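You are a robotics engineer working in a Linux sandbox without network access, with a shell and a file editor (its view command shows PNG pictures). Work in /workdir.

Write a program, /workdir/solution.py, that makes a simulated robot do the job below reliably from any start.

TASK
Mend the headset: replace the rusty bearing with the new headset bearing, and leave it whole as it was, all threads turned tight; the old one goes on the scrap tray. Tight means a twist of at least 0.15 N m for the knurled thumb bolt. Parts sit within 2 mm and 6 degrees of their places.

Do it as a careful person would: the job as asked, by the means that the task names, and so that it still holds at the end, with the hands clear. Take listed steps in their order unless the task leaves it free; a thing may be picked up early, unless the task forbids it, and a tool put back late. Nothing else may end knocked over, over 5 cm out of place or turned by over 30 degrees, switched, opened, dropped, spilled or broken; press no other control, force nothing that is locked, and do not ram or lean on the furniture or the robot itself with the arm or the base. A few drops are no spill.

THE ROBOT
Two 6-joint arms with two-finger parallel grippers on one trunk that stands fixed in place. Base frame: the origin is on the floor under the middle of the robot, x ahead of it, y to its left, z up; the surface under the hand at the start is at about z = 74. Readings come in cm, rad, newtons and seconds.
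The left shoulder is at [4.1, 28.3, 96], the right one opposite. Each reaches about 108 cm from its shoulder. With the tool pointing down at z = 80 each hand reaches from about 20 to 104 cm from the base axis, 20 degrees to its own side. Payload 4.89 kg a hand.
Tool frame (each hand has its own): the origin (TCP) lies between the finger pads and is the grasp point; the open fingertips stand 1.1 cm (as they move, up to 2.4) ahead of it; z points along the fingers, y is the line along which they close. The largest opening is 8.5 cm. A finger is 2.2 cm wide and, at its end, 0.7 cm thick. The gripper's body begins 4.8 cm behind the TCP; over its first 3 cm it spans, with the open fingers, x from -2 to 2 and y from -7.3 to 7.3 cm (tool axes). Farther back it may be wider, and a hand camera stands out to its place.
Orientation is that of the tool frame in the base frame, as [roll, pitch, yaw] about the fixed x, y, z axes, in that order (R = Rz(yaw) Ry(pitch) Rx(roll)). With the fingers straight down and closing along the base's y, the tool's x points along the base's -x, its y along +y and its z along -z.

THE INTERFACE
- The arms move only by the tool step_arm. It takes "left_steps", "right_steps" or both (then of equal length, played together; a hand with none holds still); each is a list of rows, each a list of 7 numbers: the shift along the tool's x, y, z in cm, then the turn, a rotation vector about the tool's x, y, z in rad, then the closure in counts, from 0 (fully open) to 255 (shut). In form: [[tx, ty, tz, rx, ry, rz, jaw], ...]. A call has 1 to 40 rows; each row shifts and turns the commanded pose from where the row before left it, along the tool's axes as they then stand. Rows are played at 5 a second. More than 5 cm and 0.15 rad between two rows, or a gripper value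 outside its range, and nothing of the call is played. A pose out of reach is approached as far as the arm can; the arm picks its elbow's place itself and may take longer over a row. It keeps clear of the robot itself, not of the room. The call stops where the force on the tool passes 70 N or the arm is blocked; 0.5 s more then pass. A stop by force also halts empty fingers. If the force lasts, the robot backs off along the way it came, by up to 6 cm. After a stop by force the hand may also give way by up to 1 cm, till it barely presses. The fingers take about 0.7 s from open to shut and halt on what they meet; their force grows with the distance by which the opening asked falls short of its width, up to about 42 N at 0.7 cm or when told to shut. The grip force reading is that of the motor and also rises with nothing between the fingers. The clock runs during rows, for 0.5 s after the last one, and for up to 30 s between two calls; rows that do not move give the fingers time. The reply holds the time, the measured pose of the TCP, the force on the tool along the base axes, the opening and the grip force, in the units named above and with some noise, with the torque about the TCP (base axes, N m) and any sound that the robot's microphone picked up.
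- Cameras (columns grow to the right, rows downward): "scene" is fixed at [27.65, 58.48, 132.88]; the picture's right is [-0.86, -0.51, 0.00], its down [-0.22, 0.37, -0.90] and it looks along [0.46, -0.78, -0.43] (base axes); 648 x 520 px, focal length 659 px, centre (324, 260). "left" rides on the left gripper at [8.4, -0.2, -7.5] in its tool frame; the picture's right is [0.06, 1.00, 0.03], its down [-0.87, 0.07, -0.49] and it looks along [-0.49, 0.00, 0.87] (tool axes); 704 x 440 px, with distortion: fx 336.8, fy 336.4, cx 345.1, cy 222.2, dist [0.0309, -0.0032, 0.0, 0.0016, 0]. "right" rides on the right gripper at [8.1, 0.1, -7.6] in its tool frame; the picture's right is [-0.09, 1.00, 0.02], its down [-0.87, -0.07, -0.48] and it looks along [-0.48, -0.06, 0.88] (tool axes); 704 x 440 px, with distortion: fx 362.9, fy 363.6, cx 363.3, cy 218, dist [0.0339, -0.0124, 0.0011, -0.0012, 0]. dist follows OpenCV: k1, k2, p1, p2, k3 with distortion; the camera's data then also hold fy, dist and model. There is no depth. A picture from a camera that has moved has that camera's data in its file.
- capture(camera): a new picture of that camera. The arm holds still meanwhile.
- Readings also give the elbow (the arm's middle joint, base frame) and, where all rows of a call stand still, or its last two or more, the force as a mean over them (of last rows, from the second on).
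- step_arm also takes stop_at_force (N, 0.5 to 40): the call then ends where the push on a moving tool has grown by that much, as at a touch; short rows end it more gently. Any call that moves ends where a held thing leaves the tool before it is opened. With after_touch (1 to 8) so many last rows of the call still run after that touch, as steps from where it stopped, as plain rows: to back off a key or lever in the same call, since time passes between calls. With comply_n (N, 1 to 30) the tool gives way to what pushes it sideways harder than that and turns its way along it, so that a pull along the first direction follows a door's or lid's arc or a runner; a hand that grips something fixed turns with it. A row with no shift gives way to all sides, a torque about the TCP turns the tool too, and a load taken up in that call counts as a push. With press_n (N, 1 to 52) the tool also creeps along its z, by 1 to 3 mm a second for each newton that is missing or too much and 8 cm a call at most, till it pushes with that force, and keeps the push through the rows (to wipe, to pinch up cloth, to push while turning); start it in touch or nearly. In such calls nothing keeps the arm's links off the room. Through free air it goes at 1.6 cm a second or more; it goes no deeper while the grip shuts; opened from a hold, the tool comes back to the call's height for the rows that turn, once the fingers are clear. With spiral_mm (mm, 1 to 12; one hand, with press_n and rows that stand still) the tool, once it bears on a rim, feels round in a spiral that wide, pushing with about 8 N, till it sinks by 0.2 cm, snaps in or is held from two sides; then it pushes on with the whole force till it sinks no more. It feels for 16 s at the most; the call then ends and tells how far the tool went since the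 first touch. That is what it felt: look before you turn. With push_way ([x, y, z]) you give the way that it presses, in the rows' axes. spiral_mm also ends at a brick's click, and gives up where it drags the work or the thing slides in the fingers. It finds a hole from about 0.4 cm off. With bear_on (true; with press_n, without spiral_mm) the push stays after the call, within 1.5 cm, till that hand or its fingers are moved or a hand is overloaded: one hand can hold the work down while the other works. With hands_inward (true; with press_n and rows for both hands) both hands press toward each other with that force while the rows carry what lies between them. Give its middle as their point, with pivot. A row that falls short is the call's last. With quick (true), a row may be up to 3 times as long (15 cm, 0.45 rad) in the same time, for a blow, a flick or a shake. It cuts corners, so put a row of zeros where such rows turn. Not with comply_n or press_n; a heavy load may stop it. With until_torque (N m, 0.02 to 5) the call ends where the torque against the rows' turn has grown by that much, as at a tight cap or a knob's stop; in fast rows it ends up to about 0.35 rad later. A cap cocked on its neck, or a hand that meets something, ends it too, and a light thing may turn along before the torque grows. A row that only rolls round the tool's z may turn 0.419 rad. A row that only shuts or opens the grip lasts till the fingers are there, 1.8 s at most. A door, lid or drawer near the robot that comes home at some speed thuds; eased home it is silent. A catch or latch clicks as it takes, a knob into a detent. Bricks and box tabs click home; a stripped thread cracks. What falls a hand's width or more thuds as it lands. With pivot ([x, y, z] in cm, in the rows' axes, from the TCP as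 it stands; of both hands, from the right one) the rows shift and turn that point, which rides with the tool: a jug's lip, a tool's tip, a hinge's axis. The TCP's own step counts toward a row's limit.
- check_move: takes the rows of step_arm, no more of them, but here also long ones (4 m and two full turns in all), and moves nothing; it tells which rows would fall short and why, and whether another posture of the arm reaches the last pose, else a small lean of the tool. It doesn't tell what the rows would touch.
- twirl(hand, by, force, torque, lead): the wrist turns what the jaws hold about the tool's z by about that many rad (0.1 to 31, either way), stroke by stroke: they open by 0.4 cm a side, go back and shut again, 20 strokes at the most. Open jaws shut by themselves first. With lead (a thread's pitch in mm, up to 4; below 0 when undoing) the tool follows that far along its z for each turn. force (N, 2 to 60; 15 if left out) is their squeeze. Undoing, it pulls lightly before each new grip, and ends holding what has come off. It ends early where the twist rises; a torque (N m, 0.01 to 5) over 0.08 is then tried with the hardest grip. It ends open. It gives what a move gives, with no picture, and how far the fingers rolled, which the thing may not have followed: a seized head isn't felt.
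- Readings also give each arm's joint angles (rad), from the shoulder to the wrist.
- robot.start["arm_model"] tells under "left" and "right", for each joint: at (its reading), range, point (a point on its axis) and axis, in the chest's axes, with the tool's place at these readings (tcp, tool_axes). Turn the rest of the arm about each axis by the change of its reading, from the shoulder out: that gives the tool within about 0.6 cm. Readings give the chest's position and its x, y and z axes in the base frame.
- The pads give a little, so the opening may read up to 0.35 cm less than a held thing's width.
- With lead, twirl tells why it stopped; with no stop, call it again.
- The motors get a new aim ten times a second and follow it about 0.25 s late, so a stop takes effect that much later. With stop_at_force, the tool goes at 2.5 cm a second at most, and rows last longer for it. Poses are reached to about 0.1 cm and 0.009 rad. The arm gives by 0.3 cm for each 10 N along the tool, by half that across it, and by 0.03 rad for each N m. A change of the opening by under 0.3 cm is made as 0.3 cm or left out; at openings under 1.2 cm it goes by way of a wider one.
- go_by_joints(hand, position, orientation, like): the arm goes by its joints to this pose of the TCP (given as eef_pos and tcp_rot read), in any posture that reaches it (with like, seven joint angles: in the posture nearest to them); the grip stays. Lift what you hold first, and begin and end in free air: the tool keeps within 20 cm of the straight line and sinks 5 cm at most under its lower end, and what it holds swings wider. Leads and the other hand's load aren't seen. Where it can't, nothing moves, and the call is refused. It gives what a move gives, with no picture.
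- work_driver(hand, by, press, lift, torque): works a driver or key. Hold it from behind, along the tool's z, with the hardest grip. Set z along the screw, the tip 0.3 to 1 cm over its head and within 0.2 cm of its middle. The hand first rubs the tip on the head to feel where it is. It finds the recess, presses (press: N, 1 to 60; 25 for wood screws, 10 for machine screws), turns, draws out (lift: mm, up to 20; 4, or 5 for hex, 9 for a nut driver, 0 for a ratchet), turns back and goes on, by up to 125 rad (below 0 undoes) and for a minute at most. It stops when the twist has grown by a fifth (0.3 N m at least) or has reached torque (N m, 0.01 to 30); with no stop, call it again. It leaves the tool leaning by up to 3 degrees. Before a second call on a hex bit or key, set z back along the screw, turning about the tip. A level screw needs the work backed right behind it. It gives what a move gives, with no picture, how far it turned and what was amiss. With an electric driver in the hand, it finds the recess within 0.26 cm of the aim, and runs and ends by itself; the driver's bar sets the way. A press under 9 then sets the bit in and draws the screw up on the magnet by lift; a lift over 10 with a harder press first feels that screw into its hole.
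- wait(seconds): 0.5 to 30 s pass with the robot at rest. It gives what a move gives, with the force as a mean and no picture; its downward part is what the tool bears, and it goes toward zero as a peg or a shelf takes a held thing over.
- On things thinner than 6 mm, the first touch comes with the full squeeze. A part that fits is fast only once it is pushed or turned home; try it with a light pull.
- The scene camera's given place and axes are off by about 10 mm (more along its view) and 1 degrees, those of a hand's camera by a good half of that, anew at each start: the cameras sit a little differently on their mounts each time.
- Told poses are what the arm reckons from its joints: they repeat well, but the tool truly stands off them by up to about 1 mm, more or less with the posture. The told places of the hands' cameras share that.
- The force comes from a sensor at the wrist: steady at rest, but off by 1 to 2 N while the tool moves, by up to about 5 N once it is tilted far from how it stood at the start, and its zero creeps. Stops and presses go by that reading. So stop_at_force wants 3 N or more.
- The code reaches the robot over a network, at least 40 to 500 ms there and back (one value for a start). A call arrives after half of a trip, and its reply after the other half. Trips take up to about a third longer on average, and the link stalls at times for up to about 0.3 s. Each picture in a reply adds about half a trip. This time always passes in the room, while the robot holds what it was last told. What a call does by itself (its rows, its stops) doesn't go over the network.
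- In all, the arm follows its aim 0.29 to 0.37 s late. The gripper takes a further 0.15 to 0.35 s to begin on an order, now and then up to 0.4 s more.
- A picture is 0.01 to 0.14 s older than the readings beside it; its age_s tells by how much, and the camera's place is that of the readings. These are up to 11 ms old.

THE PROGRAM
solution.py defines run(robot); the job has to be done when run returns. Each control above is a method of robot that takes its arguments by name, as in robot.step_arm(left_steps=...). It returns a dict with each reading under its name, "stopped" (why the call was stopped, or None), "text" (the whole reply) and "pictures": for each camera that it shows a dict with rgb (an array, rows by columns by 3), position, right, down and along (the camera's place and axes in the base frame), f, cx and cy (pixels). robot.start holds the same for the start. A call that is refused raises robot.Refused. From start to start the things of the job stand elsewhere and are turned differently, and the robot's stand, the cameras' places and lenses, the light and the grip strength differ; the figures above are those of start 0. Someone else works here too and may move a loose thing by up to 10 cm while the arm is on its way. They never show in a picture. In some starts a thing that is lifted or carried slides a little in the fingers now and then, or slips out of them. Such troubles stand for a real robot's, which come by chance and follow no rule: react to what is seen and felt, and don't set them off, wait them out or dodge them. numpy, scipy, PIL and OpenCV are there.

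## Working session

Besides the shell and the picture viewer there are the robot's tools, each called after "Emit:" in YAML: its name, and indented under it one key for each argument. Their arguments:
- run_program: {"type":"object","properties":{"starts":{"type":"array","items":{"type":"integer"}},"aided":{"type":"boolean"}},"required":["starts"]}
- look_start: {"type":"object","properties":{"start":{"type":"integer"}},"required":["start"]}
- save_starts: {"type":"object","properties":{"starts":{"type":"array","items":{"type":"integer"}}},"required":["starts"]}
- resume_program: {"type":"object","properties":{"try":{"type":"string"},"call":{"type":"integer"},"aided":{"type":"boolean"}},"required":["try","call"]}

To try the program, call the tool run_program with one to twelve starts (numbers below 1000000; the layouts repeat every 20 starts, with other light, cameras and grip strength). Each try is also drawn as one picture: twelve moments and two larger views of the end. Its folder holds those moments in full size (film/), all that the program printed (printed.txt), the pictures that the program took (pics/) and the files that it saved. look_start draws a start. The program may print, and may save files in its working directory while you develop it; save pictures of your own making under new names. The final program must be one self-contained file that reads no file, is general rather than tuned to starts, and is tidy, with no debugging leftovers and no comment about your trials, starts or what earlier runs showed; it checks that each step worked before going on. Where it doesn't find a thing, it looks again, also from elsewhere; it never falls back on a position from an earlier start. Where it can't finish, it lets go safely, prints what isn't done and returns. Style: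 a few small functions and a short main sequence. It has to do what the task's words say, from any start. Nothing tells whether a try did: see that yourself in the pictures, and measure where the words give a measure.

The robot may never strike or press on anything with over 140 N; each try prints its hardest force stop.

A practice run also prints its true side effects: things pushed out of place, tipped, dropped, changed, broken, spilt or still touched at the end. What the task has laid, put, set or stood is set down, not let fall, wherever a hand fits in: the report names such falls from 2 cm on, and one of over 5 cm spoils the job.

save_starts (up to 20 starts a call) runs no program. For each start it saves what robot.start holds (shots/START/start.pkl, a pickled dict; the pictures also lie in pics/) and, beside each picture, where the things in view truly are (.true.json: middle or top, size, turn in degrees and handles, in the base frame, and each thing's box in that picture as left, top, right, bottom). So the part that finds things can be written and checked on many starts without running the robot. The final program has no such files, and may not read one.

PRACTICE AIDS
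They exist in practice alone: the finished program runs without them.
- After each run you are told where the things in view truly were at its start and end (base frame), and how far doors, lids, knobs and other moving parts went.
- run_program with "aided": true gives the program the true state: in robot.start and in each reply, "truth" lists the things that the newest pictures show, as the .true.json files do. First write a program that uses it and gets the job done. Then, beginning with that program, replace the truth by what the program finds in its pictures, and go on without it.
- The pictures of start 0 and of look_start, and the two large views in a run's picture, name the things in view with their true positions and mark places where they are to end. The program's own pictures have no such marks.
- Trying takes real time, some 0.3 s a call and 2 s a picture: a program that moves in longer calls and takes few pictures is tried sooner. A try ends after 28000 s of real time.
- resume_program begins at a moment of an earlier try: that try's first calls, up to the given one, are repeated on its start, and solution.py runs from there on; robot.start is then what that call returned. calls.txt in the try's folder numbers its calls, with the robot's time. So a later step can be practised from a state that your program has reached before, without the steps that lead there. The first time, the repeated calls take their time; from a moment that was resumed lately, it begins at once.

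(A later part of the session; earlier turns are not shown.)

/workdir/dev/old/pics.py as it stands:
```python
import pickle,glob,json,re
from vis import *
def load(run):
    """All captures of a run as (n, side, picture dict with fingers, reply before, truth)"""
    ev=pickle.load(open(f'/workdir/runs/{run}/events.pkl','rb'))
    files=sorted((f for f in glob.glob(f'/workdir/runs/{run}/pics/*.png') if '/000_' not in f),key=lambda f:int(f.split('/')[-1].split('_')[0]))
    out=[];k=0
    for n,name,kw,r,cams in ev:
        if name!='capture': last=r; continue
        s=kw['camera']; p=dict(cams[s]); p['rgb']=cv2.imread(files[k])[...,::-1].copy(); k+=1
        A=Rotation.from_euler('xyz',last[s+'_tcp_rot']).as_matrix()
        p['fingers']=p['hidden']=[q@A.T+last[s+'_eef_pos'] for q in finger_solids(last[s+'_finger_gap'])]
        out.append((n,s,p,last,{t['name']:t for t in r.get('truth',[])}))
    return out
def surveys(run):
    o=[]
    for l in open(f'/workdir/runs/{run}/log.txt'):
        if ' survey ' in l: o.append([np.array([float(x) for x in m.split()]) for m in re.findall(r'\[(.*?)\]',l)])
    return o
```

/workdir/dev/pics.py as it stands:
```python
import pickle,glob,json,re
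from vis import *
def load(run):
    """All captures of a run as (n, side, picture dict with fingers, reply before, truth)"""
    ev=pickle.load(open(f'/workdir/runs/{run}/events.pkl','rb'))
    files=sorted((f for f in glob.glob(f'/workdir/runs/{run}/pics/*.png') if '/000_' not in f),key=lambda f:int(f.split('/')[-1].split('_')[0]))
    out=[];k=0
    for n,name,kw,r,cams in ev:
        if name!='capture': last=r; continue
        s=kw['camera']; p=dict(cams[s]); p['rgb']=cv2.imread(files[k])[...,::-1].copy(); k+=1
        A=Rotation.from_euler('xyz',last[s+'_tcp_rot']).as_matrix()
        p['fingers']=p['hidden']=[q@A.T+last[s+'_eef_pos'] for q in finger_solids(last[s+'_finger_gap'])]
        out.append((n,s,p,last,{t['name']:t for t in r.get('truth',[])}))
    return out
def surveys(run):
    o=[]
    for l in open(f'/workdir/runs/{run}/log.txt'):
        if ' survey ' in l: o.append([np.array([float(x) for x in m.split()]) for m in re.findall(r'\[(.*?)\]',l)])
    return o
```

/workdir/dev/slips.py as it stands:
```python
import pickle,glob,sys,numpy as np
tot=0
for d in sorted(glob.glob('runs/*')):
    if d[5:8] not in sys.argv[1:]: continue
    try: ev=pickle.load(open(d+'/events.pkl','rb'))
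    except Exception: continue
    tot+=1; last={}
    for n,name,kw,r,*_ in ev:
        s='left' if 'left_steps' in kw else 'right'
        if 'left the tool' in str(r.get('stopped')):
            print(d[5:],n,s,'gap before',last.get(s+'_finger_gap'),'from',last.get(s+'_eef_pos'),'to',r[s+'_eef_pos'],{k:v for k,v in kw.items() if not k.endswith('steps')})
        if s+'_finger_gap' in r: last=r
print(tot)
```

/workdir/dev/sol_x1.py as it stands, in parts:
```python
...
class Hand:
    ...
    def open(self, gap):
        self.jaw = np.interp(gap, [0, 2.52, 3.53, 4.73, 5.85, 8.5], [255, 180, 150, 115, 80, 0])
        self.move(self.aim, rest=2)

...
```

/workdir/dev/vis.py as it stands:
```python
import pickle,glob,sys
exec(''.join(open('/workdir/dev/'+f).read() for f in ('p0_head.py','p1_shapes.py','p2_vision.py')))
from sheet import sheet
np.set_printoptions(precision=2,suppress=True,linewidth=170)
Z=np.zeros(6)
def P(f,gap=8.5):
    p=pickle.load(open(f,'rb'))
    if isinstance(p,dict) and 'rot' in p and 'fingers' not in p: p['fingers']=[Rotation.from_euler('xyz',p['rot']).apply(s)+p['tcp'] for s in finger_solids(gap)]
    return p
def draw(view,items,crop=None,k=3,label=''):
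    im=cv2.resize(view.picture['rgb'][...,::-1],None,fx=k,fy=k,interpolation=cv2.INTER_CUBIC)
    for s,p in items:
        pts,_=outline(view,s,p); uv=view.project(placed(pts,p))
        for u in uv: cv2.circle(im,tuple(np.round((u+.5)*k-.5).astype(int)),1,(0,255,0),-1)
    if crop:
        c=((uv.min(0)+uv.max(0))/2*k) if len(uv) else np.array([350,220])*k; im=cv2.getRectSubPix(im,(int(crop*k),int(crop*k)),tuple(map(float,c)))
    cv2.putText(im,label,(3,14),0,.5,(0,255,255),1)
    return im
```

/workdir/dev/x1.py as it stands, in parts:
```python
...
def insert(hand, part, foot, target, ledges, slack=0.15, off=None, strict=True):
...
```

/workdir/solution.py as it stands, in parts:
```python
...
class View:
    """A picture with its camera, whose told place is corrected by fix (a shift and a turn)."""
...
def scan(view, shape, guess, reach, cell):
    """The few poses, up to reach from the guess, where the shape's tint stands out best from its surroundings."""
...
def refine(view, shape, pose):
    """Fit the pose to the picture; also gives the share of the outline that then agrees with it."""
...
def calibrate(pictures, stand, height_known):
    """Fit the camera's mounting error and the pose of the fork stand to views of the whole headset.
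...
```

```bash
cd /workdir; cat runs/021_start134/log.txt | cut -c1-220 | head -60; cat dev/ev.py; cat dev/t4.py
```

```text
16 balance [0.9  1.01 1.11]
16 survey [-0.32  0.04 -0.84 -0.62 -0.39 -0.15] [  53.98  -24.2    75.72 -103.91] 0.76
16 board [ 52.81 -23.11  75.72 -94.73] 1.00
20 see 2.50 bolt holder [  59.41  -39.93   78.72 -103.91    1.  ] 
35 balance [1. 1. 1.]
35 survey [ 0.09 -0.6   0.79  0.69  0.17 -0.06] [  53.96  -24.25   75.7  -104.06] 0.74
42 twirl None -13.96 6 
47 twirl None -12.57 5 
52 twirl it has come off its thread and is still held -9.43 4 
53 hold thumb bolt [-0.11  0.01  5.12] 2.52
62 ledge thumb bolt [ 0.02  0.03 -0.99] 
64 down thumb bolt 0 [ 0.04  0.04 -0.03] 
72 grip top cap [ 0. -0.] [-0.01  0.02 -0.04]
73 hold top cap [ 0.02 -0.03  2.98] 3.48
80 down top cap 0 [-0.02 -0.03  0.01] 
89 grip stem [ 0. -0.] [-0.02  0.01  0.03]
90 hold stem [-0.02  0.04  3.49] 3.88
96 down stem 0 [0.03 0.03 2.15] 
96 TROUBLE the stem does not go home 
98 down stem 0 [0.03 0.03 2.14] 
98 TROUBLE the stem does not go home 
100 down stem 0 [0.02 0.03 2.14] 
100 TROUBLE the stem does not go home 
102 down stem 0 [0.02 0.02 2.12] 
102 TROUBLE the stem does not go home 
104 down stem 0 [0.01 0.02 2.12] 
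104 TROUBLE the stem does not go home 
106 down stem 0 [0.01 0.02 2.12] 
106 TROUBLE the stem does not go home 
108 down stem 0 [0.   0.02 2.11] 
108 TROUBLE the stem does not go home 
112 down stem 0 [0.   0.02 2.11] 
import pickle,sys,numpy as np
def show(run,a,b,side=None):
    ev=pickle.load(open(f'runs/{run}/events.pkl','rb'))
    for e in ev:
        if a<=e[0]<=b:
            n,name,kw,r,_=e
            s=side or ('left' if 'left_steps' in kw or kw.get('hand')=='left' or kw.get('camera')=='left' else 'right')
            rows=kw.get(s+'_steps')
            k={k:v for k,v in kw.items() if not k.endswith('_steps') and k not in('hand','camera')}
            d=''
            if rows: R=np.array(rows); d=f'{len(R)}r {np.round(R[:,:6].sum(0),2).tolist()} j{R[-1,6]:.0f}'
            print(n,r.get('clock'),name,s[0],d,k,r.get(s+'_eef_pos'),r.get(s+'_contact_force'),r.get(s+'_moment'),r.get(s+'_finger_gap'),(r.get('stopped') or '')[:150])
if __name__=='__main__': show(sys.argv[1],int(sys.argv[2]),int(sys.argv[3]))
"""offline: rerun recognise on the pictures of a run"""
import sys,re,time; sys.path.insert(0,'/workdir'); sys.dont_write_bytecode=True
from pics import load,surveys
import solution as s, numpy as np, types
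def replay(run,keep=lambda n,reach,name:True,srv=None):
    caps={c[0]:c for c in load(run)}; S=surveys(srv or run); L=open(f'/workdir/runs/{run}/log.txt').read().split('\n')
    v=lambda l:np.array([float(x) for x in re.search(r'\[(.*?)\]',l).group(1).split()])
    board=v([l for l in open(f'/workdir/runs/{srv or run}/log.txt') if ' board ' in l][-1]); done=set()
    shapes={x.name:x for x in(s.HOLDER,s.TRAY,s.BEARING,s.RUSTY,s.BOLT,s.CAP,s.SPACER,s.COVER,s.STEM,s.TUBE)}
    G={}
    for side in('right','left'):
        fix,stand=S[side=='left']; w=s.View([c for c in load(srv or run) if c[1]==side][side=='right'][2],fix)
        k=w.colours(w.project(s.placed(s.lathe((0.7,s.BOLT_TOP)),stand))).mean(0); G[side]=k.mean()/k
    for l in L:
        m=re.match(r'(\d+) see ([\d.]+) ([a-z ]+) \[',l)
        if not m or int(m[1]) not in caps or int(m[1]) in done: continue
        n,reach,name=int(m[1]),float(m[2]),m[3]; done.add(n)
        if not keep(n,reach,name): continue
        _,side,p,last,T=caps[n]; fix,stand=S[side=='left']
        h=types.SimpleNamespace(stand=stand,board=board,places={})
        h.look=lambda hid,p=p,fix=fix: s.View({**p,'rgb':p['rgb']*G[side],'hidden':p['fingers']+hid},fix)
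        s.TRUE=lambda *a:''; t=time.time()
        g=v(l)[:4]; out=s.recognise(h,s.SCRAPPED if reach==3 else shapes[name],g,reach,.62 if reach<3 else .4 if reach==3 else .5)
        yield n,reach,name,g,out,s._lines[-1],time.time()-t,h
if __name__=='__main__':
    for n,reach,name,g,out,line,t,h in replay('016_start130',lambda n,r,name:60<n<128): print(n,line[6:],out[:1],f'{t:.1f}')
```

```bash
cd /workdir; ls runs/021_start134 runs/021_start134/film runs/021_start134/pics; python3 dev/ev.py 021_start134 84 98 | cut -c1-230
```

```text
runs/021_start134:
calls.txt
events.pkl
film
film.png
log.txt
pics
printed.txt
solution.py

runs/021_start134/film:
00_0s.png
01_12s.png
02_25s.png
03_47s.png
04_60s.png
05_73s.png
06_91s.png
07_174s.png
08_294s.png
09_345s.png
10_384s.png
11_412s.png

runs/021_start134/pics:
000_left.json
000_left.png
000_right.json
000_right.png
000_scene.json
000_scene.png
004_right.json
004_right.png
006_right.json
006_right.png
009_right.json
009_right.png
012_right.json
012_right.png
014_right.json
014_right.png
027_right.json
027_right.png
032_left.json
032_left.png
035_left.json
035_left.png
038_left.json
038_left.png
040_left.json
040_left.png
84 356.6 step_arm r 13r [-0.06, -0.04, -19.49, 0.0, 0.0, 0.0] j98 {} [50.28, -40.66, 101.25] [-0.2, -0.2, -1.2] [0.05, -0.05, -0.01] 5.28 
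85 358.7 step_arm r 6r [-16.87, 0.43, 0.04, -0.0, 0.0, -0.0] j98 {} [53.93, -24.15, 101.18] [-0.4, -0.5, -0.6] [0.1, -0.08, 0.0] 5.28 
86 360.1 step_arm r 2r [0.02, -0.03, 1.15, -0.0, -0.0, 0.0] j98 {} [53.99, -24.29, 100.02] [-0.1, 0.0, 0.1] [0.01, -0.03, 0.01] 5.28 
87 363.0 step_arm r 10r [-0.04, 0.02, 4.58, -0.0, 0.0, 0.0] j98 {'stop_at_force': 6} [54.0, -24.28, 95.42] [0.0, -0.3, 0.1] [0.07, -0.01, 0.0] 5.28 
88 364.1 step_arm r 1r [-0.03, 0.02, 0.18, -0.0, 0.0, 0.0] j98 {'stop_at_force': 6} [53.97, -24.17, 95.21] [0.2, -0.3, -0.1] [0.06, 0.0, 0.01] 5.28 
89 365.3 step_arm r 1r [0.01, -0.01, 0.18, -0.0, -0.0, -0.0] j98 {'stop_at_force': 6} [53.96, -24.19, 95.08] [-0.3, 0.1, -0.7] [0.02, -0.07, 0.0] 5.28 
90 367.3 step_arm r 3r [0.0, 0.0, 0.0, 0.0, 0.0, 0.0] j255 {} [54.01, -24.22, 95.06] [3.1, 0.8, -0.5] [0.08, -0.11, 0.01] 3.88 
91 369.4 step_arm r 6r [0.0, -0.0, -1.5, 0.0, 0.0, 0.0] j255 {'stop_at_force': 22} [54.0, -24.23, 96.53] [2.8, 0.9, -3.4] [0.17, -0.17, -0.02] 3.88 
92 371.1 step_arm r 4r [0.01, 0.0, -5.16, 0.0, 0.0, 0.0] j255 {} [53.96, -24.22, 101.69] [-0.1, -0.2, -2.2] [0.07, -0.04, 0.0] 3.88 
93 373.1 step_arm r 5r [3.36, 12.92, 0.02, 0.0, -0.0, -0.0] j255 {} [40.57, -24.4, 101.67] [0.5, 0.0, -1.3] [0.05, 0.04, 0.0] 3.88 
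94 375.4 step_arm r 7r [-0.03, -0.01, 18.98, -0.0, 0.0, 0.0] j255 {} [40.63, -24.34, 82.7] [-0.2, -0.6, -1.9] [0.14, -0.06, -0.01] 3.88 
95 377.2 step_arm r 6r [0.0, 0.0, 3.0, 0.0, 0.0, 0.0] j255 {'stop_at_force': 8} [40.66, -24.31, 81.37] [0.3, 0.4, -1.3] [-0.01, 0.02, 0.0] 3.88 stopped in row 5 (right hand): the force on the tool changed by as much as was asked; 
96 378.7 step_arm r 36r [0.0, 0.0, 3.16, 0.0, 0.0, 0.0] j255 {'stop_at_force': 4} [40.66, -24.31, 81.36] [-0.1, 0.1, -0.4] [0.03, -0.04, 0.0] 3.88 stopped in row 3 (right hand): the force on the tool changed by as much as was aske
97 380.0 step_arm r 4r [0.0, 0.0, 1.65, 0.0, 0.0, 0.0] j255 {'stop_at_force': 8} [40.66, -24.31, 81.35] [-0.4, 0.8, 0.3] [-0.03, -0.04, -0.01] 3.88 stopped in row 2 (right hand): the force on the tool changed by as much as was ask
98 381.6 step_arm r 35r [0.01, 0.0, 3.14, 0.0, 0.0, 0.0] j255 {'stop_at_force': 4} [40.66, -24.31, 81.35] [-0.3, -0.1, 0.0] [0.05, -0.04, -0.01] 3.88 stopped in row 4 (right hand): the force on the tool changed by as much as was a
```

View /workdir/runs/021_start134/film.png

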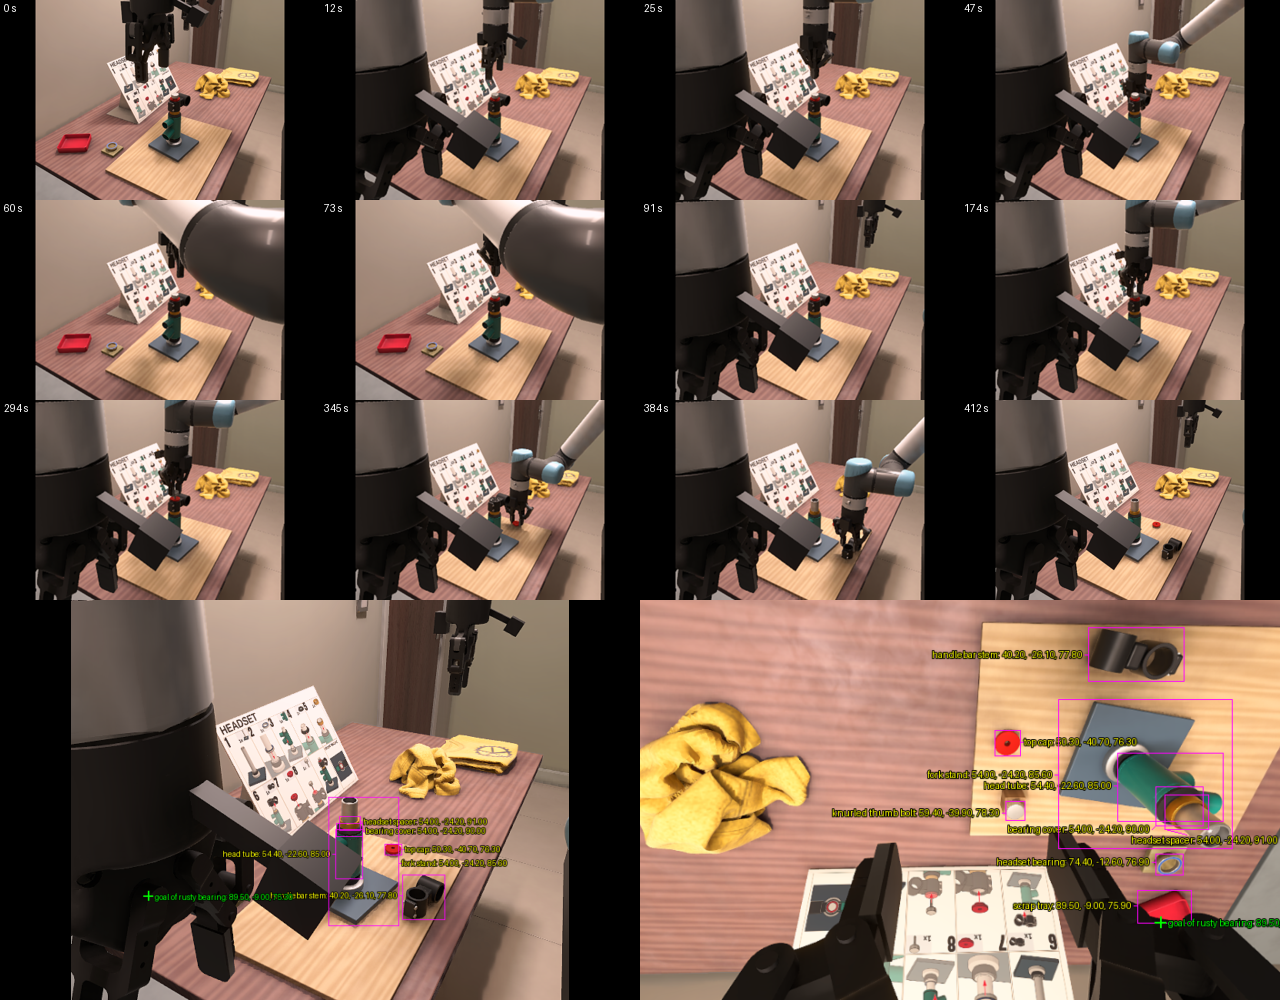

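```bash
cd /workdir; cat dev/slides.py | head -30; grep -h " down " runs/016*/log.txt runs/021*/log.txt | awk '{s=$0; gsub(/.*\[|\].*/,"",s); n=split(s,a," "); if (a[n]>0.25 || a[n]<-0.25) print $0}' | grep -v "head tube" | head -30; echo; sed -n '/^30[0-9] /,$p' runs/021_start141/log.txt | cut -c1-200 | head -30; python3 dev/ev.py 021_start141 308 319 | cut -c1-230
```

```text
import pickle,sys,glob,numpy as np
from scipy.spatial.transform import Rotation as R
for d in sys.argv[1:]:
    ev=pickle.load(open(f'{d}/events.pkl','rb')); prev={}
    for n,name,kw,r,_ in ev:
        if name=='capture' or not r.get('truth'): continue
        for s in('left','right'):
            p=np.array(r[s+'_eef_pos']); A=R.from_euler('xyz',r[s+'_tcp_rot']).as_matrix(); g=r[s+'_finger_gap']
            held=r[s+'_grasp_force']>15 and g>2
            T={t['name']:t for t in r['truth'] if 'centre' in t}
            was=prev.get(s)
            if was and was[0] in T and 'stop_at_force' not in kw and 'press_n' not in kw and name=='step_arm' and s+'_steps' in kw and kw[s+'_steps'][-1][6]==255 or was and was[0] in T and kw.get('stop_at_force')==30:
                t=T[was[0]]; q=(np.array(t['centre'])-p)@A
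                if np.linalg.norm(q-was[1])>0.2 or abs(t['tilt']-was[2])>2: print(d[5:],n,s[0],was[0],np.round(q-was[1],2),'tilt',was[2],t['tilt'],'gap',g,t['centre'],np.round(np.array(kw[s+'_steps'])[:,:3].sum(0),1),(r['stopped'] or '')[:90],r.get('sound',''))
            prev[s]=None
            if held:
                W={'top cap':3.47,'handlebar stem':3.89,'headset spacer':3.61,'bearing cover':4.68,'head tube':4.8,'rusty bearing':4.08,'headset bearing':4.08,'knurled thumb bolt':2.5}
                c=[(abs(W[k]-g)*20+np.linalg.norm(np.array(t['centre'])-p)*.2,k) for k,t in T.items() if k in W and abs(W[k]-g)<.2 and np.linalg.norm(np.array(t['centre'])-p)<8]
                if c: k=min(c)[1]; prev[s]=(k,(np.array(T[k]['centre'])-p)@A,T[k]['tilt'])
199 down new bearing 0 [-0.01  0.01  1.43] 
80 NEED the way down is not free
115 NEED the way down is not free
119 NEED the way down is not free
190 NEED the way down is not free
249 NEED the way down is not free
265 NEED the way down is not free
300 NEED the way down is not free
329 down thumb bolt 0 [-0.03 -0.08  0.87] 
331 down thumb bolt 12 [0.01 0.06 0.61] 
333 down thumb bolt 18 [-0.06 -0.04  0.59] 
335 down thumb bolt 0 [-0.05 -0.03  0.59] 
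337 down thumb bolt 12 [-0.02 -0.04  0.59] 
339 down thumb bolt 18 [-0.04 -0.1   0.59] 
343 down thumb bolt 0 [-0.03 -0.08  0.59] 
345 down thumb bolt 12 [-0.04 -0.05  0.59] 
347 down thumb bolt 18 [-0.03 -0.05  0.59] 
96 down stem 0 [0.03 0.03 2.15] 
98 down stem 0 [0.03 0.03 2.14] 
100 down stem 0 [0.02 0.03 2.14] 
102 down stem 0 [0.02 0.02 2.12] 
104 down stem 0 [0.01 0.02 2.12] 
106 down stem 0 [0.01 0.02 2.12] 
108 down stem 0 [0.   0.02 2.11] 
112 down stem 0 [0.   0.02 2.11] 
168 down rusty bearing 0 [ 0.02 -0.03  0.32] 

303 twist head tube [ 0.05 -0.11  0.   -1.    0.67] [-0.02 -0.11  0.   -1.32  0.51]
307 see 2.50 stem [ 38.67 -26.39  74.51 -77.15   0.82] [ 38.67 -26.39  74.51 -77.15   0.82] 
312 grip stem [-0. -0.] [-0.03 -0.03  0.03]
313 hold stem [-0.02 -0.04  3.51] 3.88
316 TROUBLE the stem slipped out of the hand 
318 follow [-0.04 -0.    0.   -0.11] 0.90
322 see 2.50 stem [ 38.94 -28.21  74.51 -87.06   0.  ] [  41.88  -30.83   73.31 -107.06    0.  ] 
325 see 24 stem [  51.73  -19.41   74.51 -167.33    0.37] [  51.9   -19.91   75.79 -167.48    0.41] 
327 see 24 stem [ 48.57 -24.5   74.51 102.03   0.44] [ 49.02 -24.78  75.79 101.91   0.42] 
329 see 24 stem [  51.98  -23.64   74.51 -250.49    0.34] [  52.17  -18.98   75.79 -159.18    0.32] 
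331 see 24 stem [ 34.07 -15.8   74.51  86.43   0.41] [ 33.61 -15.45  73.31  86.65   0.44] 
333 see 24 stem [  51.61  -18.13   74.51 -166.52    0.4 ] [  51.8   -18.27   75.79 -167.24    0.41] 
333 NEED the stem was not found
333 TROUBLE the stem was not found 
335 follow [-0.01 -0.01  0.   -0.12] 0.90
339 see 2.50 stem [ 38.94 -28.31  74.51 -87.06   0.  ] [ 38.94 -28.    73.31 -87.06   0.  ] 
342 see 24 stem [  51.77  -19.47   74.51 -167.38    0.38] [  51.94  -19.97   75.79 -167.42    0.4 ] 
344 see 24 stem [ 48.56 -24.49  74.51 101.93   0.44] [ 49.05 -24.76  75.79 102.14   0.4 ] 
346 see 24 stem [  52.08  -23.71   74.51 -253.86    0.37] [  52.2   -18.91   75.79 -158.99    0.32] 
348 see 24 stem [ 34.04 -16.64  74.51  86.41   0.42] [ 33.63 -15.51  73.31  86.55   0.42] 
350 see 24 stem [  51.57  -18.2    74.51 -166.84    0.4 ] [  51.8   -18.43   75.79 -168.57    0.48] 
350 NEED the stem was not found
350 TROUBLE the stem was not found 
352 follow [-0.05  0.02  0.   -0.17] 0.90
356 see 2.50 stem [ 38.94 -28.42  74.51 -87.06   0.  ] [  41.99  -30.83   73.31 -107.06    0.  ] 
359 see 24 stem [  51.76  -19.41   74.51 -167.25    0.37] [  51.94  -19.89   75.79 -167.21    0.41] 
361 see 24 stem [ 48.53 -24.45  74.51 101.9    0.45] [ 49.   -24.73  75.79 102.03   0.41] 
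363 see 24 stem [  52.63  -18.3    74.51 -157.67    0.3 ] [  52.17  -18.88   75.79 -158.23    0.32] 
365 see 24 stem [ 34.06 -15.73  74.51  86.47   0.42] [ 33.66 -14.56  73.31  86.68   0.4 ] 
367 see 24 stem [  51.57  -18.05   74.51 -165.45    0.43] [  51.75  -18.15   75.79 -165.84    0.48] 
308 None check_move r 2r [0.14, -0.07, 7.13, -0.0, -0.0, 0.0] j119 {} None None None None 
309 909.9 step_arm r 3r [0.0, 0.0, 0.0, 0.0, 0.0, 0.0] j98 {} [38.59, -26.31, 85.13] [0.3, -0.1, -0.1] [0.03, 0.02, 0.01] 5.28 
310 913.6 step_arm r 14r [0.1, -0.04, 6.73, 0.0, 0.0, 0.0] j98 {'stop_at_force': 6} [38.64, -26.43, 78.39] [0.3, -0.1, 0.2] [0.04, 0.01, 0.02] 5.28 
311 914.7 step_arm r 1r [-0.01, -0.02, 0.2, 0.0, -0.0, 0.0] j98 {'stop_at_force': 6} [38.64, -26.43, 78.2] [0.3, -0.1, 0.3] [0.05, 0.05, 0.0] 5.28 
312 915.9 step_arm r 1r [-0.01, -0.02, 0.2, 0.0, -0.0, 0.0] j98 {'stop_at_force': 6} [38.64, -26.42, 78.02] [0.2, 0.0, 0.2] [0.04, 0.02, 0.02] 5.28 
313 918.6 step_arm r 3r [0.0, 0.0, 0.0, 0.0, 0.0, 0.0] j255 {} [38.63, -26.42, 78.02] [0.3, 0.2, 0.5] [0.02, 0.05, 0.01] 3.88 
314 920.8 step_arm r 6r [0.0, -0.0, -1.5, 0.0, 0.0, 0.0] j255 {'stop_at_force': 22} [38.66, -26.33, 79.49] [0.5, 0.1, -1.3] [0.04, 0.07, -0.02] 3.88 
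315 924.5 step_arm r 14r [0.04, -0.01, -21.02, 0.0, 0.0, 0.0] j255 {} [38.64, -26.46, 100.52] [-0.1, 0.0, 0.1] [0.02, -0.03, -0.02] 2.84 stopped in row 14 (right hand): the held thing left the tool; the commanded pose is now the m
316 926.9 step_arm r 3r [0.0, 0.0, 0.0, 0.0, 0.0, 0.0] j98 {} [38.64, -26.46, 100.5] [0.0, -0.1, -0.2] [0.03, -0.02, -0.02] 5.28 
317 929.0 step_arm r 6r [0.02, -14.41, -1.01, 0.0, 0.0, -0.01] j98 {} [52.67, -23.33, 101.43] [0.1, 0.2, -0.4] [-0.01, 0.0, -0.02] 5.28 
318 None capture r  {} None None None None 
319 None check_move r 2r [-0.11, 14.38, 16.83, 0.0, 0.0, -0.0] j98 {} None None None None 
```

View /workdir/runs/021_start141/film.png

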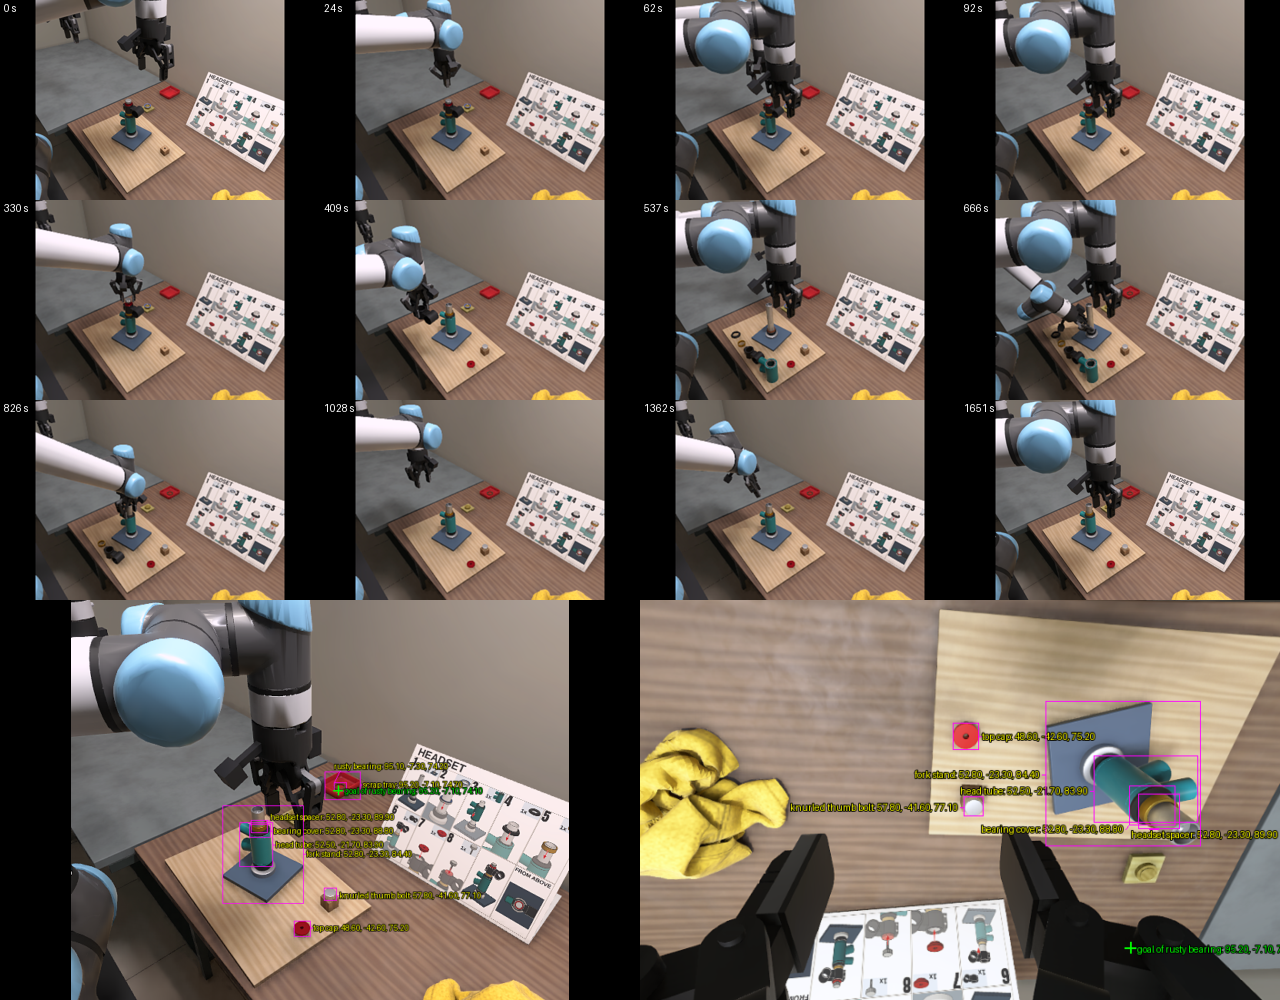

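```bash
cd /workdir; python3 dev/slips.py 016 021 | cut -c1-220; ls shots | head -30; ls shots/0 shots/0/pics; python3 - <<'E'
import json,glob,numpy as np
t=json.load(open(glob.glob('/workdir/shots/0/pics/*scene*.true.json')[0]))
print(json.dumps(t)[:2500])
E
```

```text
016_start121 247 right gap before 3.4 from [52.95, -23.29, 91.77] to [52.79, -23.27, 93.38] {}
016_start122 291 right gap before 3.6 from [47.95, -3.96, 99.96] to [64.52, -9.81, 100.08] {}
016_start124 238 right gap before 3.43 from [50.69, -10.68, 90.9] to [50.63, -10.67, 92.23] {}
016_start125 142 right gap before 4.81 from [57.05, -7.49, 90.63] to [57.1, -7.46, 98.16] {}
016_start125 153 right gap before 4.81 from [57.13, -7.47, 90.61] to [57.14, -7.46, 102.89] {}
016_start125 234 right gap before 4.81 from [43.81, -25.88, 84.38] to [43.77, -25.91, 85.91] {'stop_at_force': 22}
016_start126 236 right gap before 3.36 from [60.84, -10.7, 92.11] to [60.88, -10.62, 93.59] {}
016_start128 235 right gap before 3.4 from [60.56, -4.81, 91.56] to [60.47, -4.86, 92.99] {}
016_start129 236 right gap before 3.43 from [54.41, -4.06, 92.16] to [54.34, -4.08, 93.57] {}
016_start130 57 right gap before 2.53 from [69.98, -10.68, 103.62] to [75.02, -28.52, 103.68] {}
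016_start131 128 right gap before 4.68 from [49.35, 6.58, 100.09] to [49.44, 6.5, 81.1] {}
016_start131 251 right gap before 3.45 from [65.8, -8.19, 91.42] to [65.76, -8.2, 92.56] {}
021_start133 608 right gap before 3.4 from [62.45, -6.47, 91.09] to [62.37, -6.49, 92.67] {}
021_start141 315 right gap before 3.88 from [38.66, -26.33, 79.49] to [38.64, -26.46, 100.52] {}
24
0
1
10
11
12
13
14
15
16
17
18
19
2
3
4
5
6
7
8
9
shots/0:
pics
start.pkl

shots/0/pics:
000_left.json
000_left.png
000_left.true.json
000_right.json
000_right.png
000_right.true.json
000_scene.json
000_scene.png
000_scene.true.json
{"time_s": 0.0, "things": [{"name": "headset bearing", "centre": [82.9, 2.2, 76.4], "size": [4.1, 4.1, 0.7], "yaw": 86.0, "tilt": 0, "foot_top_z": [76.0, 76.7], "box": [163, 373, 193, 394]}, {"name": "head tube", "centre": [63.3, -5.4, 84.5], "size": [8.1, 4.8, 9.0], "yaw": -105.0, "tilt": 0, "foot_top_z": [80.0, 89.0], "box": [298, 317, 354, 385]}, {"name": "bearing cover", "centre": [62.9, -7.0, 89.4], "size": [4.7, 4.7, 0.9], "yaw": -105.0, "tilt": 0, "foot_top_z": [89.0, 89.9], "box": [318, 307, 354, 325]}, {"name": "headset spacer", "centre": [62.9, -7.0, 90.5], "size": [3.6, 3.6, 1.2], "yaw": -105.0, "tilt": 0, "foot_top_z": [89.9, 91.1], "box": [322, 306, 350, 317]}, {"name": "handlebar stem", "centre": [62.4, -9.1, 93.1], "size": [9.7, 4.0, 4.0], "yaw": -105.0, "tilt": 0, "foot_top_z": [91.0, 95.1], "box": [315, 257, 384, 309]}, {"name": "top cap", "centre": [62.9, -7.0, 95.0], "size": [3.5, 3.5, 1.1], "yaw": -105.0, "tilt": 0, "foot_top_z": [94.5, 95.6], "box": [323, 267, 351, 280]}, {"name": "knurled thumb bolt", "centre": [62.9, -7.0, 95.2], "size": [2.5, 2.5, 4.0], "yaw": -105.0, "tilt": 0, "foot_top_z": [93.2, 97.2], "box": [327, 255, 348, 272]}, {"name": "scrap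 tray", "centre": [95.1, 8.4, 75.3], "size": [11.0, 9.0, 2.6], "yaw": -115.0, "tilt": 0, "foot_top_z": [74.0, 76.6], "box": [36, 353, 132, 420]}]}
```

```bash
cd /workdir; grep -l "down thumb bolt 18" runs/016*/log.txt runs/021*/log.txt; grep -l "199 down new bearing" runs/016*/log.txt runs/021*/log.txt; f=$(grep -l "down thumb bolt 18" runs/016*/log.txt runs/021*/log.txt | head -1); sed -n '/^3[01][0-9] /,$p' $f | cut -c1-160 | head -50; for r in 139 145; do grep -B1 -A4 "NEED the top" runs/021_start$r/log.txt | cut -c1-200; python3 dev/ev.py 021_start$r 1 16 | cut -c1-160; done
```

```text
runs/016_start130/log.txt
runs/016_start120/log.txt
runs/016_start122/log.txt
runs/016_start126/log.txt
runs/016_start127/log.txt
300 NEED the way down is not free
303 see 24 thumb bolt [ 75.66 -19.67  76.03 -73.9 ] 1.00 
307 see 2.50 thumb bolt [ 76.09 -21.94  76.03 -73.9 ] 0.33 
307 see 2.50 thumb bolt [ 76.09 -21.94  76.03 -73.9 ] 0.33 
307 see 2.50 thumb bolt [ 73.37 -17.13  76.31 -58.64  71.  ] 0.55 
307 see 24 thumb bolt [ 75.66 -19.67  76.03 -73.9 ] 1.00 
312 see 2.50 thumb bolt [ 76.13 -21.97  76.03 -73.9 ] 0.31 
312 see 2.50 thumb bolt [ 76.13 -21.97  76.03 -73.9 ] 0.31 
312 see 2.50 thumb bolt [ 73.39 -17.15  76.31 -58.7   71.  ] 0.64 
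317 grip thumb bolt [15. 32.] [ 0.1  -0.03  0.  ]
318 hold thumb bolt [-2.63  0.03  4.6 ] 2.53
319 NEED the thumb bolt is not held straight
319 TROUBLE the thumb bolt is not held straight 
327 ledge thumb bolt [-0.07 -0.12 -1.03] 
329 down thumb bolt 0 [-0.03 -0.08  0.87] 
331 down thumb bolt 12 [0.01 0.06 0.61] 
333 down thumb bolt 18 [-0.06 -0.04  0.59] 
333 TROUBLE the thumb bolt does not go home 
335 down thumb bolt 0 [-0.05 -0.03  0.59] 
337 down thumb bolt 12 [-0.02 -0.04  0.59] 
339 down thumb bolt 18 [-0.04 -0.1   0.59] 
339 TROUBLE the thumb bolt does not go home 
343 down thumb bolt 0 [-0.03 -0.08  0.59] 
345 down thumb bolt 12 [-0.04 -0.05  0.59] 
347 down thumb bolt 18 [-0.03 -0.05  0.59] 
15 NEED the top of the headset is not where it was expected
30 balance [0.98 0.95 1.08]
30 survey [ 0.18 -0.58 -0.33 -0.55 -0.47 -0.18] [ 50.7  -21.73  74.21 -86.81] 0.77
30 board [ 47.87 -23.6   74.21 -99.83] 1.00
34 see 2.50 bolt holder [ 52.95 -40.81  77.21 -86.81   1.  ] 
1 2.5 step_arm l 9r [-3.23, 29.02, 9.35, 0.0, 0.0, 0.0] j0 {} [41.99, 29.97, 111.92] [-0.2, -0.1, 0.3] [-0.01, -0.03, 0.0] 8.51 
2 5.6 step_arm r 12r [-3.32, 32.9, 4.2, 0.0, 0.0, -0.0] j0 {} [51.93, -14.0, 115.96] [-0.3, 0.0, 0.0] [0.0, -0.04, 0.0] 8.51 
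3 None capture r  {} None None None None 
4 9.0 step_arm r 11r [-22.01, -22.56, -0.29, 0.0, 0.21, -0.0] j0 {} [73.87, -36.63, 114.25] [-0.4, 0.2, -0.2] [-0.06, -0.04, 0.0] 8.51 
5 None capture r  {} None None None None 
6 10.8 step_arm r 5r [-5.11, 4.04, 7.42, -0.0, -0.21, -0.0] j0 {} [77.98, -32.57, 106.25] [0.0, 0.4, 0.1] [-0.06, 0.0, 0.01] 8.51 
7 None capture r  {} None None None None 
8 15.8 step_arm r 21r [0.01, 0.02, 0.05, -0.0, -0.0, -2.62] j0 {} [77.99, -32.55, 106.26] [0.0, 0.2, 0.1] [-0.02, 0.01, -0.01] 8.51 
9 None capture r  {} None None None None 
10 19.0 step_arm r 12r [-0.0, 0.03, 0.05, -0.0, 0.0, 1.31] j0 {} [77.96, -32.55, 106.08] [0.2, 0.2, 0.2] [-0.02, 0.04, 0.0] 8.51 
11 None capture r  {} None None None None 
12 21.6 step_arm r 3r [0.0, 0.0, 0.0, 0.0, 0.0, 0.0] j255 {} [77.96, -32.55, 106.09] [0.3, -0.1, 0.1] [0.0, 0.05, -0.02] 0.0 
13 24.3 step_arm r 10r [-0.88, -1.41, 4.32, 0.0, 0.0, 0.0] j255 {'stop_at_force': 6} [79.52, -32.07, 101.84] [0.2, -0.2, 0.2] [0.03, 0.03, 0.01] 0.0 
14 33.0 step_arm r 40r [-0.01, 0.0, 3.54, 0.0, 0.0, 0.0] j255 {'stop_at_force': 4} [79.58, -32.12, 98.21] [0.2, 0.2, 0.2] [-0.04, 0.03, 0.01] 0.0 
15 35.7 step_arm r 10r [-0.0, 0.0, 0.89, 0.0, 0.0, 0.0] j255 {'stop_at_force': 4} [79.58, -32.13, 97.35] [0.2, -0.1, 0.3] [0.0, 0.03, 0.0] 0.0 
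16 39.2 step_arm r 14r [24.03, 25.66, -18.63, -0.0, -0.0, 1.31] j255 {} [41.96, -27.98, 115.91] [0.1, 0.3, 0.3] [-0.05, 0.02, -0.01] 0.0 
15 NEED the top of the headset is not where it was expected
30 balance [0.94 1.04 1.03]
30 survey [-0.15 -0.96  0.79  0.03  0.05  0.57] [ 57.04  -7.45  75.77 -78.69] 0.76
30 board [ 55.34  -8.91  75.77 -93.83] 0.97
34 see 2.50 bolt holder [ 62.22 -25.55  78.77 -78.69   1.  ] 
1 1.8 step_arm l 5r [11.27, 12.62, 2.81, 0.0, -0.0, 0.0] j0 {} [41.97, 29.97, 111.97] [0.2, -0.2, 0.0] [0.03, 0.04, 0.01] 8.5 
2 3.9 step_arm r 7r [-2.56, 12.36, 6.95, 0.0, 0.0, -0.0] j0 {} [51.96, -14.04, 116.01] [0.0, -0.9, 0.2] [0.11, -0.02, 0.0] 8.5 
3 None capture r  {} None None None None 
4 8.0 step_arm r 13r [-25.9, -29.02, -0.67, 0.0, 0.21, -0.0] j0 {} [77.87, -43.02, 114.24] [-0.5, -0.6, 0.4] [0.08, -0.08, -0.01] 8.5 
5 None capture r  {} None None None None 
6 10.0 step_arm r 5r [-5.08, 3.99, 7.42, 0.0, -0.21, 0.0] j0 {} [81.91, -39.05, 106.25] [0.1, -0.4, 0.0] [0.05, 0.01, 0.0] 8.5 
7 None capture r  {} None None None None 
8 15.1 step_arm r 21r [0.0, 0.01, 0.05, -0.0, 0.0, -2.62] j0 {} [81.92, -39.05, 106.21] [0.0, -0.1, -0.2] [0.01, 0.0, 0.02] 8.5 
9 None capture r  {} None None None None 
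10 18.5 step_arm r 12r [-0.01, 0.02, 0.03, -0.0, -0.0, 1.31] j0 {} [81.92, -39.06, 106.24] [-0.2, -0.3, 0.2] [0.04, -0.02, 0.01] 8.5 
11 None capture r  {} None None None None 
12 21.2 step_arm r 3r [0.0, 0.0, 0.0, 0.0, 0.0, 0.0] j255 {} [81.92, -39.06, 106.24] [0.3, 0.0, 0.1] [-0.01, 0.05, 0.01] 0.0 
13 24.0 step_arm r 10r [0.11, 1.61, 4.43, 0.0, 0.0, 0.0] j255 {'stop_at_force': 6} [80.36, -38.71, 101.78] [0.4, -0.3, 0.1] [0.04, 0.06, 0.01] 0.0 
14 32.8 step_arm r 40r [-0.01, 0.01, 3.59, 0.0, 0.0, 0.0] j255 {'stop_at_force': 4} [80.39, -38.75, 98.24] [-0.1, -0.4, 0.4] [0.05, -0.02, 0.02] 0.0 
15 35.3 step_arm r 9r [-0.0, 0.0, 0.81, 0.0, 0.0, 0.0] j255 {'stop_at_force': 4} [80.31, -38.71, 97.43] [0.1, -0.1, 0.3] [0.02, 0.01, 0.02] 0.0 
16 39.1 step_arm r 15r [20.72, 30.67, -18.66, -0.0, 0.0, 1.31] j255 {} [42.02, -28.01, 116.12] [0.7, -0.5, 0.0] [0.07, 0.11, 0.0] 0.0 
```

```bash
cd /workdir/dev; cat pics.py; cat > t11.py <<'E'
import sys,glob; sys.path.insert(0,'/workdir'); sys.dont_write_bytecode=True
from pics import load,surveys
import solution as s, numpy as np
np.set_printoptions(precision=2,suppress=True,linewidth=200)
from multiprocessing import Pool
def one(run):
    C=load(run); st=surveys(run)[0][1]
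    v=s.View({**C[0][2],'hidden':C[0][2]['fingers']},np.zeros(6))
    fits=[s.refine(v,s.PLATE,p) for p in s.scan(v,s.PLATE,np.array([60,-14,75.2,-90.]),25,0.3)]
    best=max(fits,key=lambda f:f[1])
    P=[{**c[2],'hidden':c[2]['fingers']} for c in C[1:5]]
    sh=s.calibrate(P,best[0],False)
    return f"{run} true {st[:2]} "+' '.join(f"{np.linalg.norm(p[:2]-st[:2]):.0f}:{q:.2f}" for p,q in fits)+f" cal {sh[2]:.2f} dz {sh[1][2]-st[2]:.2f}"
if __name__=='__main__':
    runs=[r.split('/')[-1] for r in sorted(glob.glob('/workdir/runs/016*')+glob.glob('/workdir/runs/021*'))]
    for l in Pool(4).map(one,runs): print(l)
E
nproc; python3 t11.py
```

```text
import pickle,glob,json,re
from vis import *
def load(run):
    """All captures of a run as (n, side, picture dict with fingers, reply before, truth)"""
    ev=pickle.load(open(f'/workdir/runs/{run}/events.pkl','rb'))
    files=sorted((f for f in glob.glob(f'/workdir/runs/{run}/pics/*.png') if '/000_' not in f),key=lambda f:int(f.split('/')[-1].split('_')[0]))
    out=[];k=0
    for n,name,kw,r,cams in ev:
        if name!='capture': last=r; continue
        s=kw['camera']; p=dict(cams[s]); p['rgb']=cv2.imread(files[k])[...,::-1].copy(); k+=1
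        A=Rotation.from_euler('xyz',last[s+'_tcp_rot']).as_matrix()
        p['fingers']=p['hidden']=[q@A.T+last[s+'_eef_pos'] for q in finger_solids(last[s+'_finger_gap'])]
        out.append((n,s,p,last,{t['name']:t for t in r.get('truth',[])}))
    return out
def surveys(run):
    o=[]
    for l in open(f'/workdir/runs/{run}/log.txt'):
        if ' survey ' in l: o.append([np.array([float(x) for x in m.split()]) for m in re.findall(r'\[(.*?)\]',l)])
    return o
2
016_start120 true [62.96 -7.11] 1:0.61 3:0.44 27:0.00 25:0.00 23:0.02 cal 0.73 dz -0.02
016_start121 true [ 52.84 -23.28] 1:0.83 2:0.49 19:0.13 6:0.37 23:0.11 cal 0.79 dz -0.03
016_start122 true [64.52 -9.78] 0:0.57 3:0.28 24:0.06 25:0.07 2:0.24 cal 0.75 dz -0.25
016_start123 true [ 60.9  -12.14] 1:0.76 2:0.51 28:0.17 19:0.28 26:0.14 cal 0.74 dz 0.24
016_start124 true [ 50.66 -10.61] 0:0.79 2:0.48 32:0.54 7:0.42 19:0.16 cal 0.75 dz 0.11
016_start125 true [57.12 -7.49] 1:0.49 39:0.32 17:0.46 35:0.40 34:0.27 cal 0.77 dz -0.17
016_start126 true [ 60.83 -10.61] 1:0.69 1:0.51 21:0.12 21:0.00 9:0.27 cal 0.78 dz 0.01
016_start127 true [ 59.69 -10.07] 0:0.85 3:0.48 17:0.12 29:0.00 33:0.00 cal 0.78 dz 0.07
016_start128 true [60.51 -4.85] 1:0.64 2:0.35 36:0.00 24:0.00 27:0.00 cal 0.74 dz -0.31
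016_start129 true [54.3  -4.02] 0:0.56 3:0.30 7:0.27 7:0.26 36:0.26 cal 0.74 dz 0.10
016_start130 true [ 70.02 -10.71] 0:0.62 3:0.34 2:0.24 21:0.17 36:0.22 cal 0.76 dz 0.01
016_start131 true [65.78 -8.24] 1:0.96 3:0.55 3:0.43 29:0.10 18:0.00 cal 0.74 dz -0.07
021_start132 true [55.54 -5.9 ] 0:0.66 5:0.39 26:0.50 44:0.29 35:0.38 cal 0.73 dz 0.04
021_start133 true [62.36 -6.5 ] 1:0.54 3:0.37 35:0.00 21:0.06 18:0.05 cal 0.69 dz -0.01
021_start134 true [ 53.98 -24.2 ] 1:0.67 6:0.52 24:0.12 20:0.08 24:0.11 cal 0.76 dz 0.13
021_start135 true [61.87  0.21] 0:0.59 17:0.49 21:0.43 0:0.38 7:0.29 cal 0.75 dz -0.07
021_start136 true [67.91 -7.49] 1:0.71 3:0.42 25:0.31 30:0.25 26:0.22 cal 0.74 dz 0.33
021_start137 true [53.71 -9.78] 0:0.48 26:0.17 21:0.16 21:0.09 16:0.12 cal 0.76 dz -0.07
021_start138 true [59.05 -5.97] 0:0.58 2:0.31 26:0.18 34:0.00 31:0.18 cal 0.75 dz 0.10
021_start139 true [ 50.7  -21.73] 0:0.56 29:0.60 8:0.21 45:0.32 20:0.11 cal 0.23 dz -0.63
021_start141 true [ 52.71 -23.32] 1:0.72 33:0.21 27:0.07 2:0.45 19:0.07 cal 0.72 dz -0.04
021_start145 true [57.04 -7.45] 1:0.51 42:0.38 2:0.33 40:0.51 18:0.38 cal 0.34 dz -4.77
021_start147 true [ 59.59 -10.19] 0:0.84 3:0.51 21:0.00 20:0.01 33:0.00 cal 0.76 dz -0.09
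021_start150 true [65.25 -5.54] 1:0.66 3:0.38 17:0.48 21:0.50 38:0.00 cal 0.75 dz 0.09
```

View /workdir/runs/021_start139/pics/004_right.png

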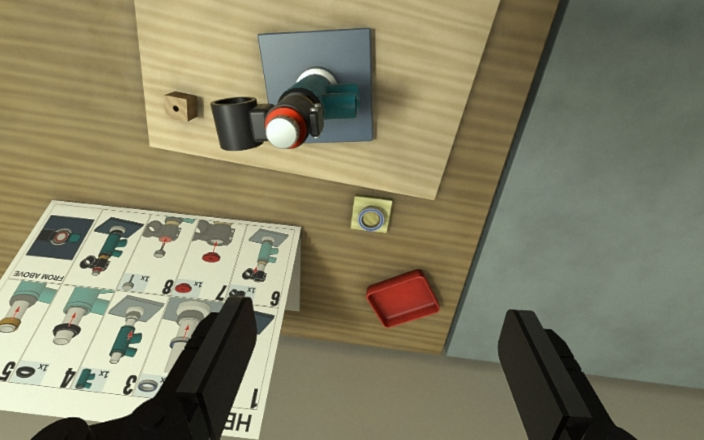

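```bash
cd /workdir; python3 - <<'E'
import cv2,numpy as np
a=cv2.imread('runs/021_start134/film/10_384s.png'); b=cv2.imread('runs/021_start134/film/11_412s.png'); print(a.shape)
h,w=a.shape[:2]
c=lambda i:cv2.resize(i[int(h*.6):int(h*.88),int(w*.62):int(w*.88)],None,fx=4,fy=4,interpolation=cv2.INTER_CUBIC)
o=np.hstack([c(a),c(b)]); o=(255*(o/255)**0.6).astype(np.uint8); cv2.imwrite('tmp/a.png',o)
E
```

```text
(400, 640, 3)
```

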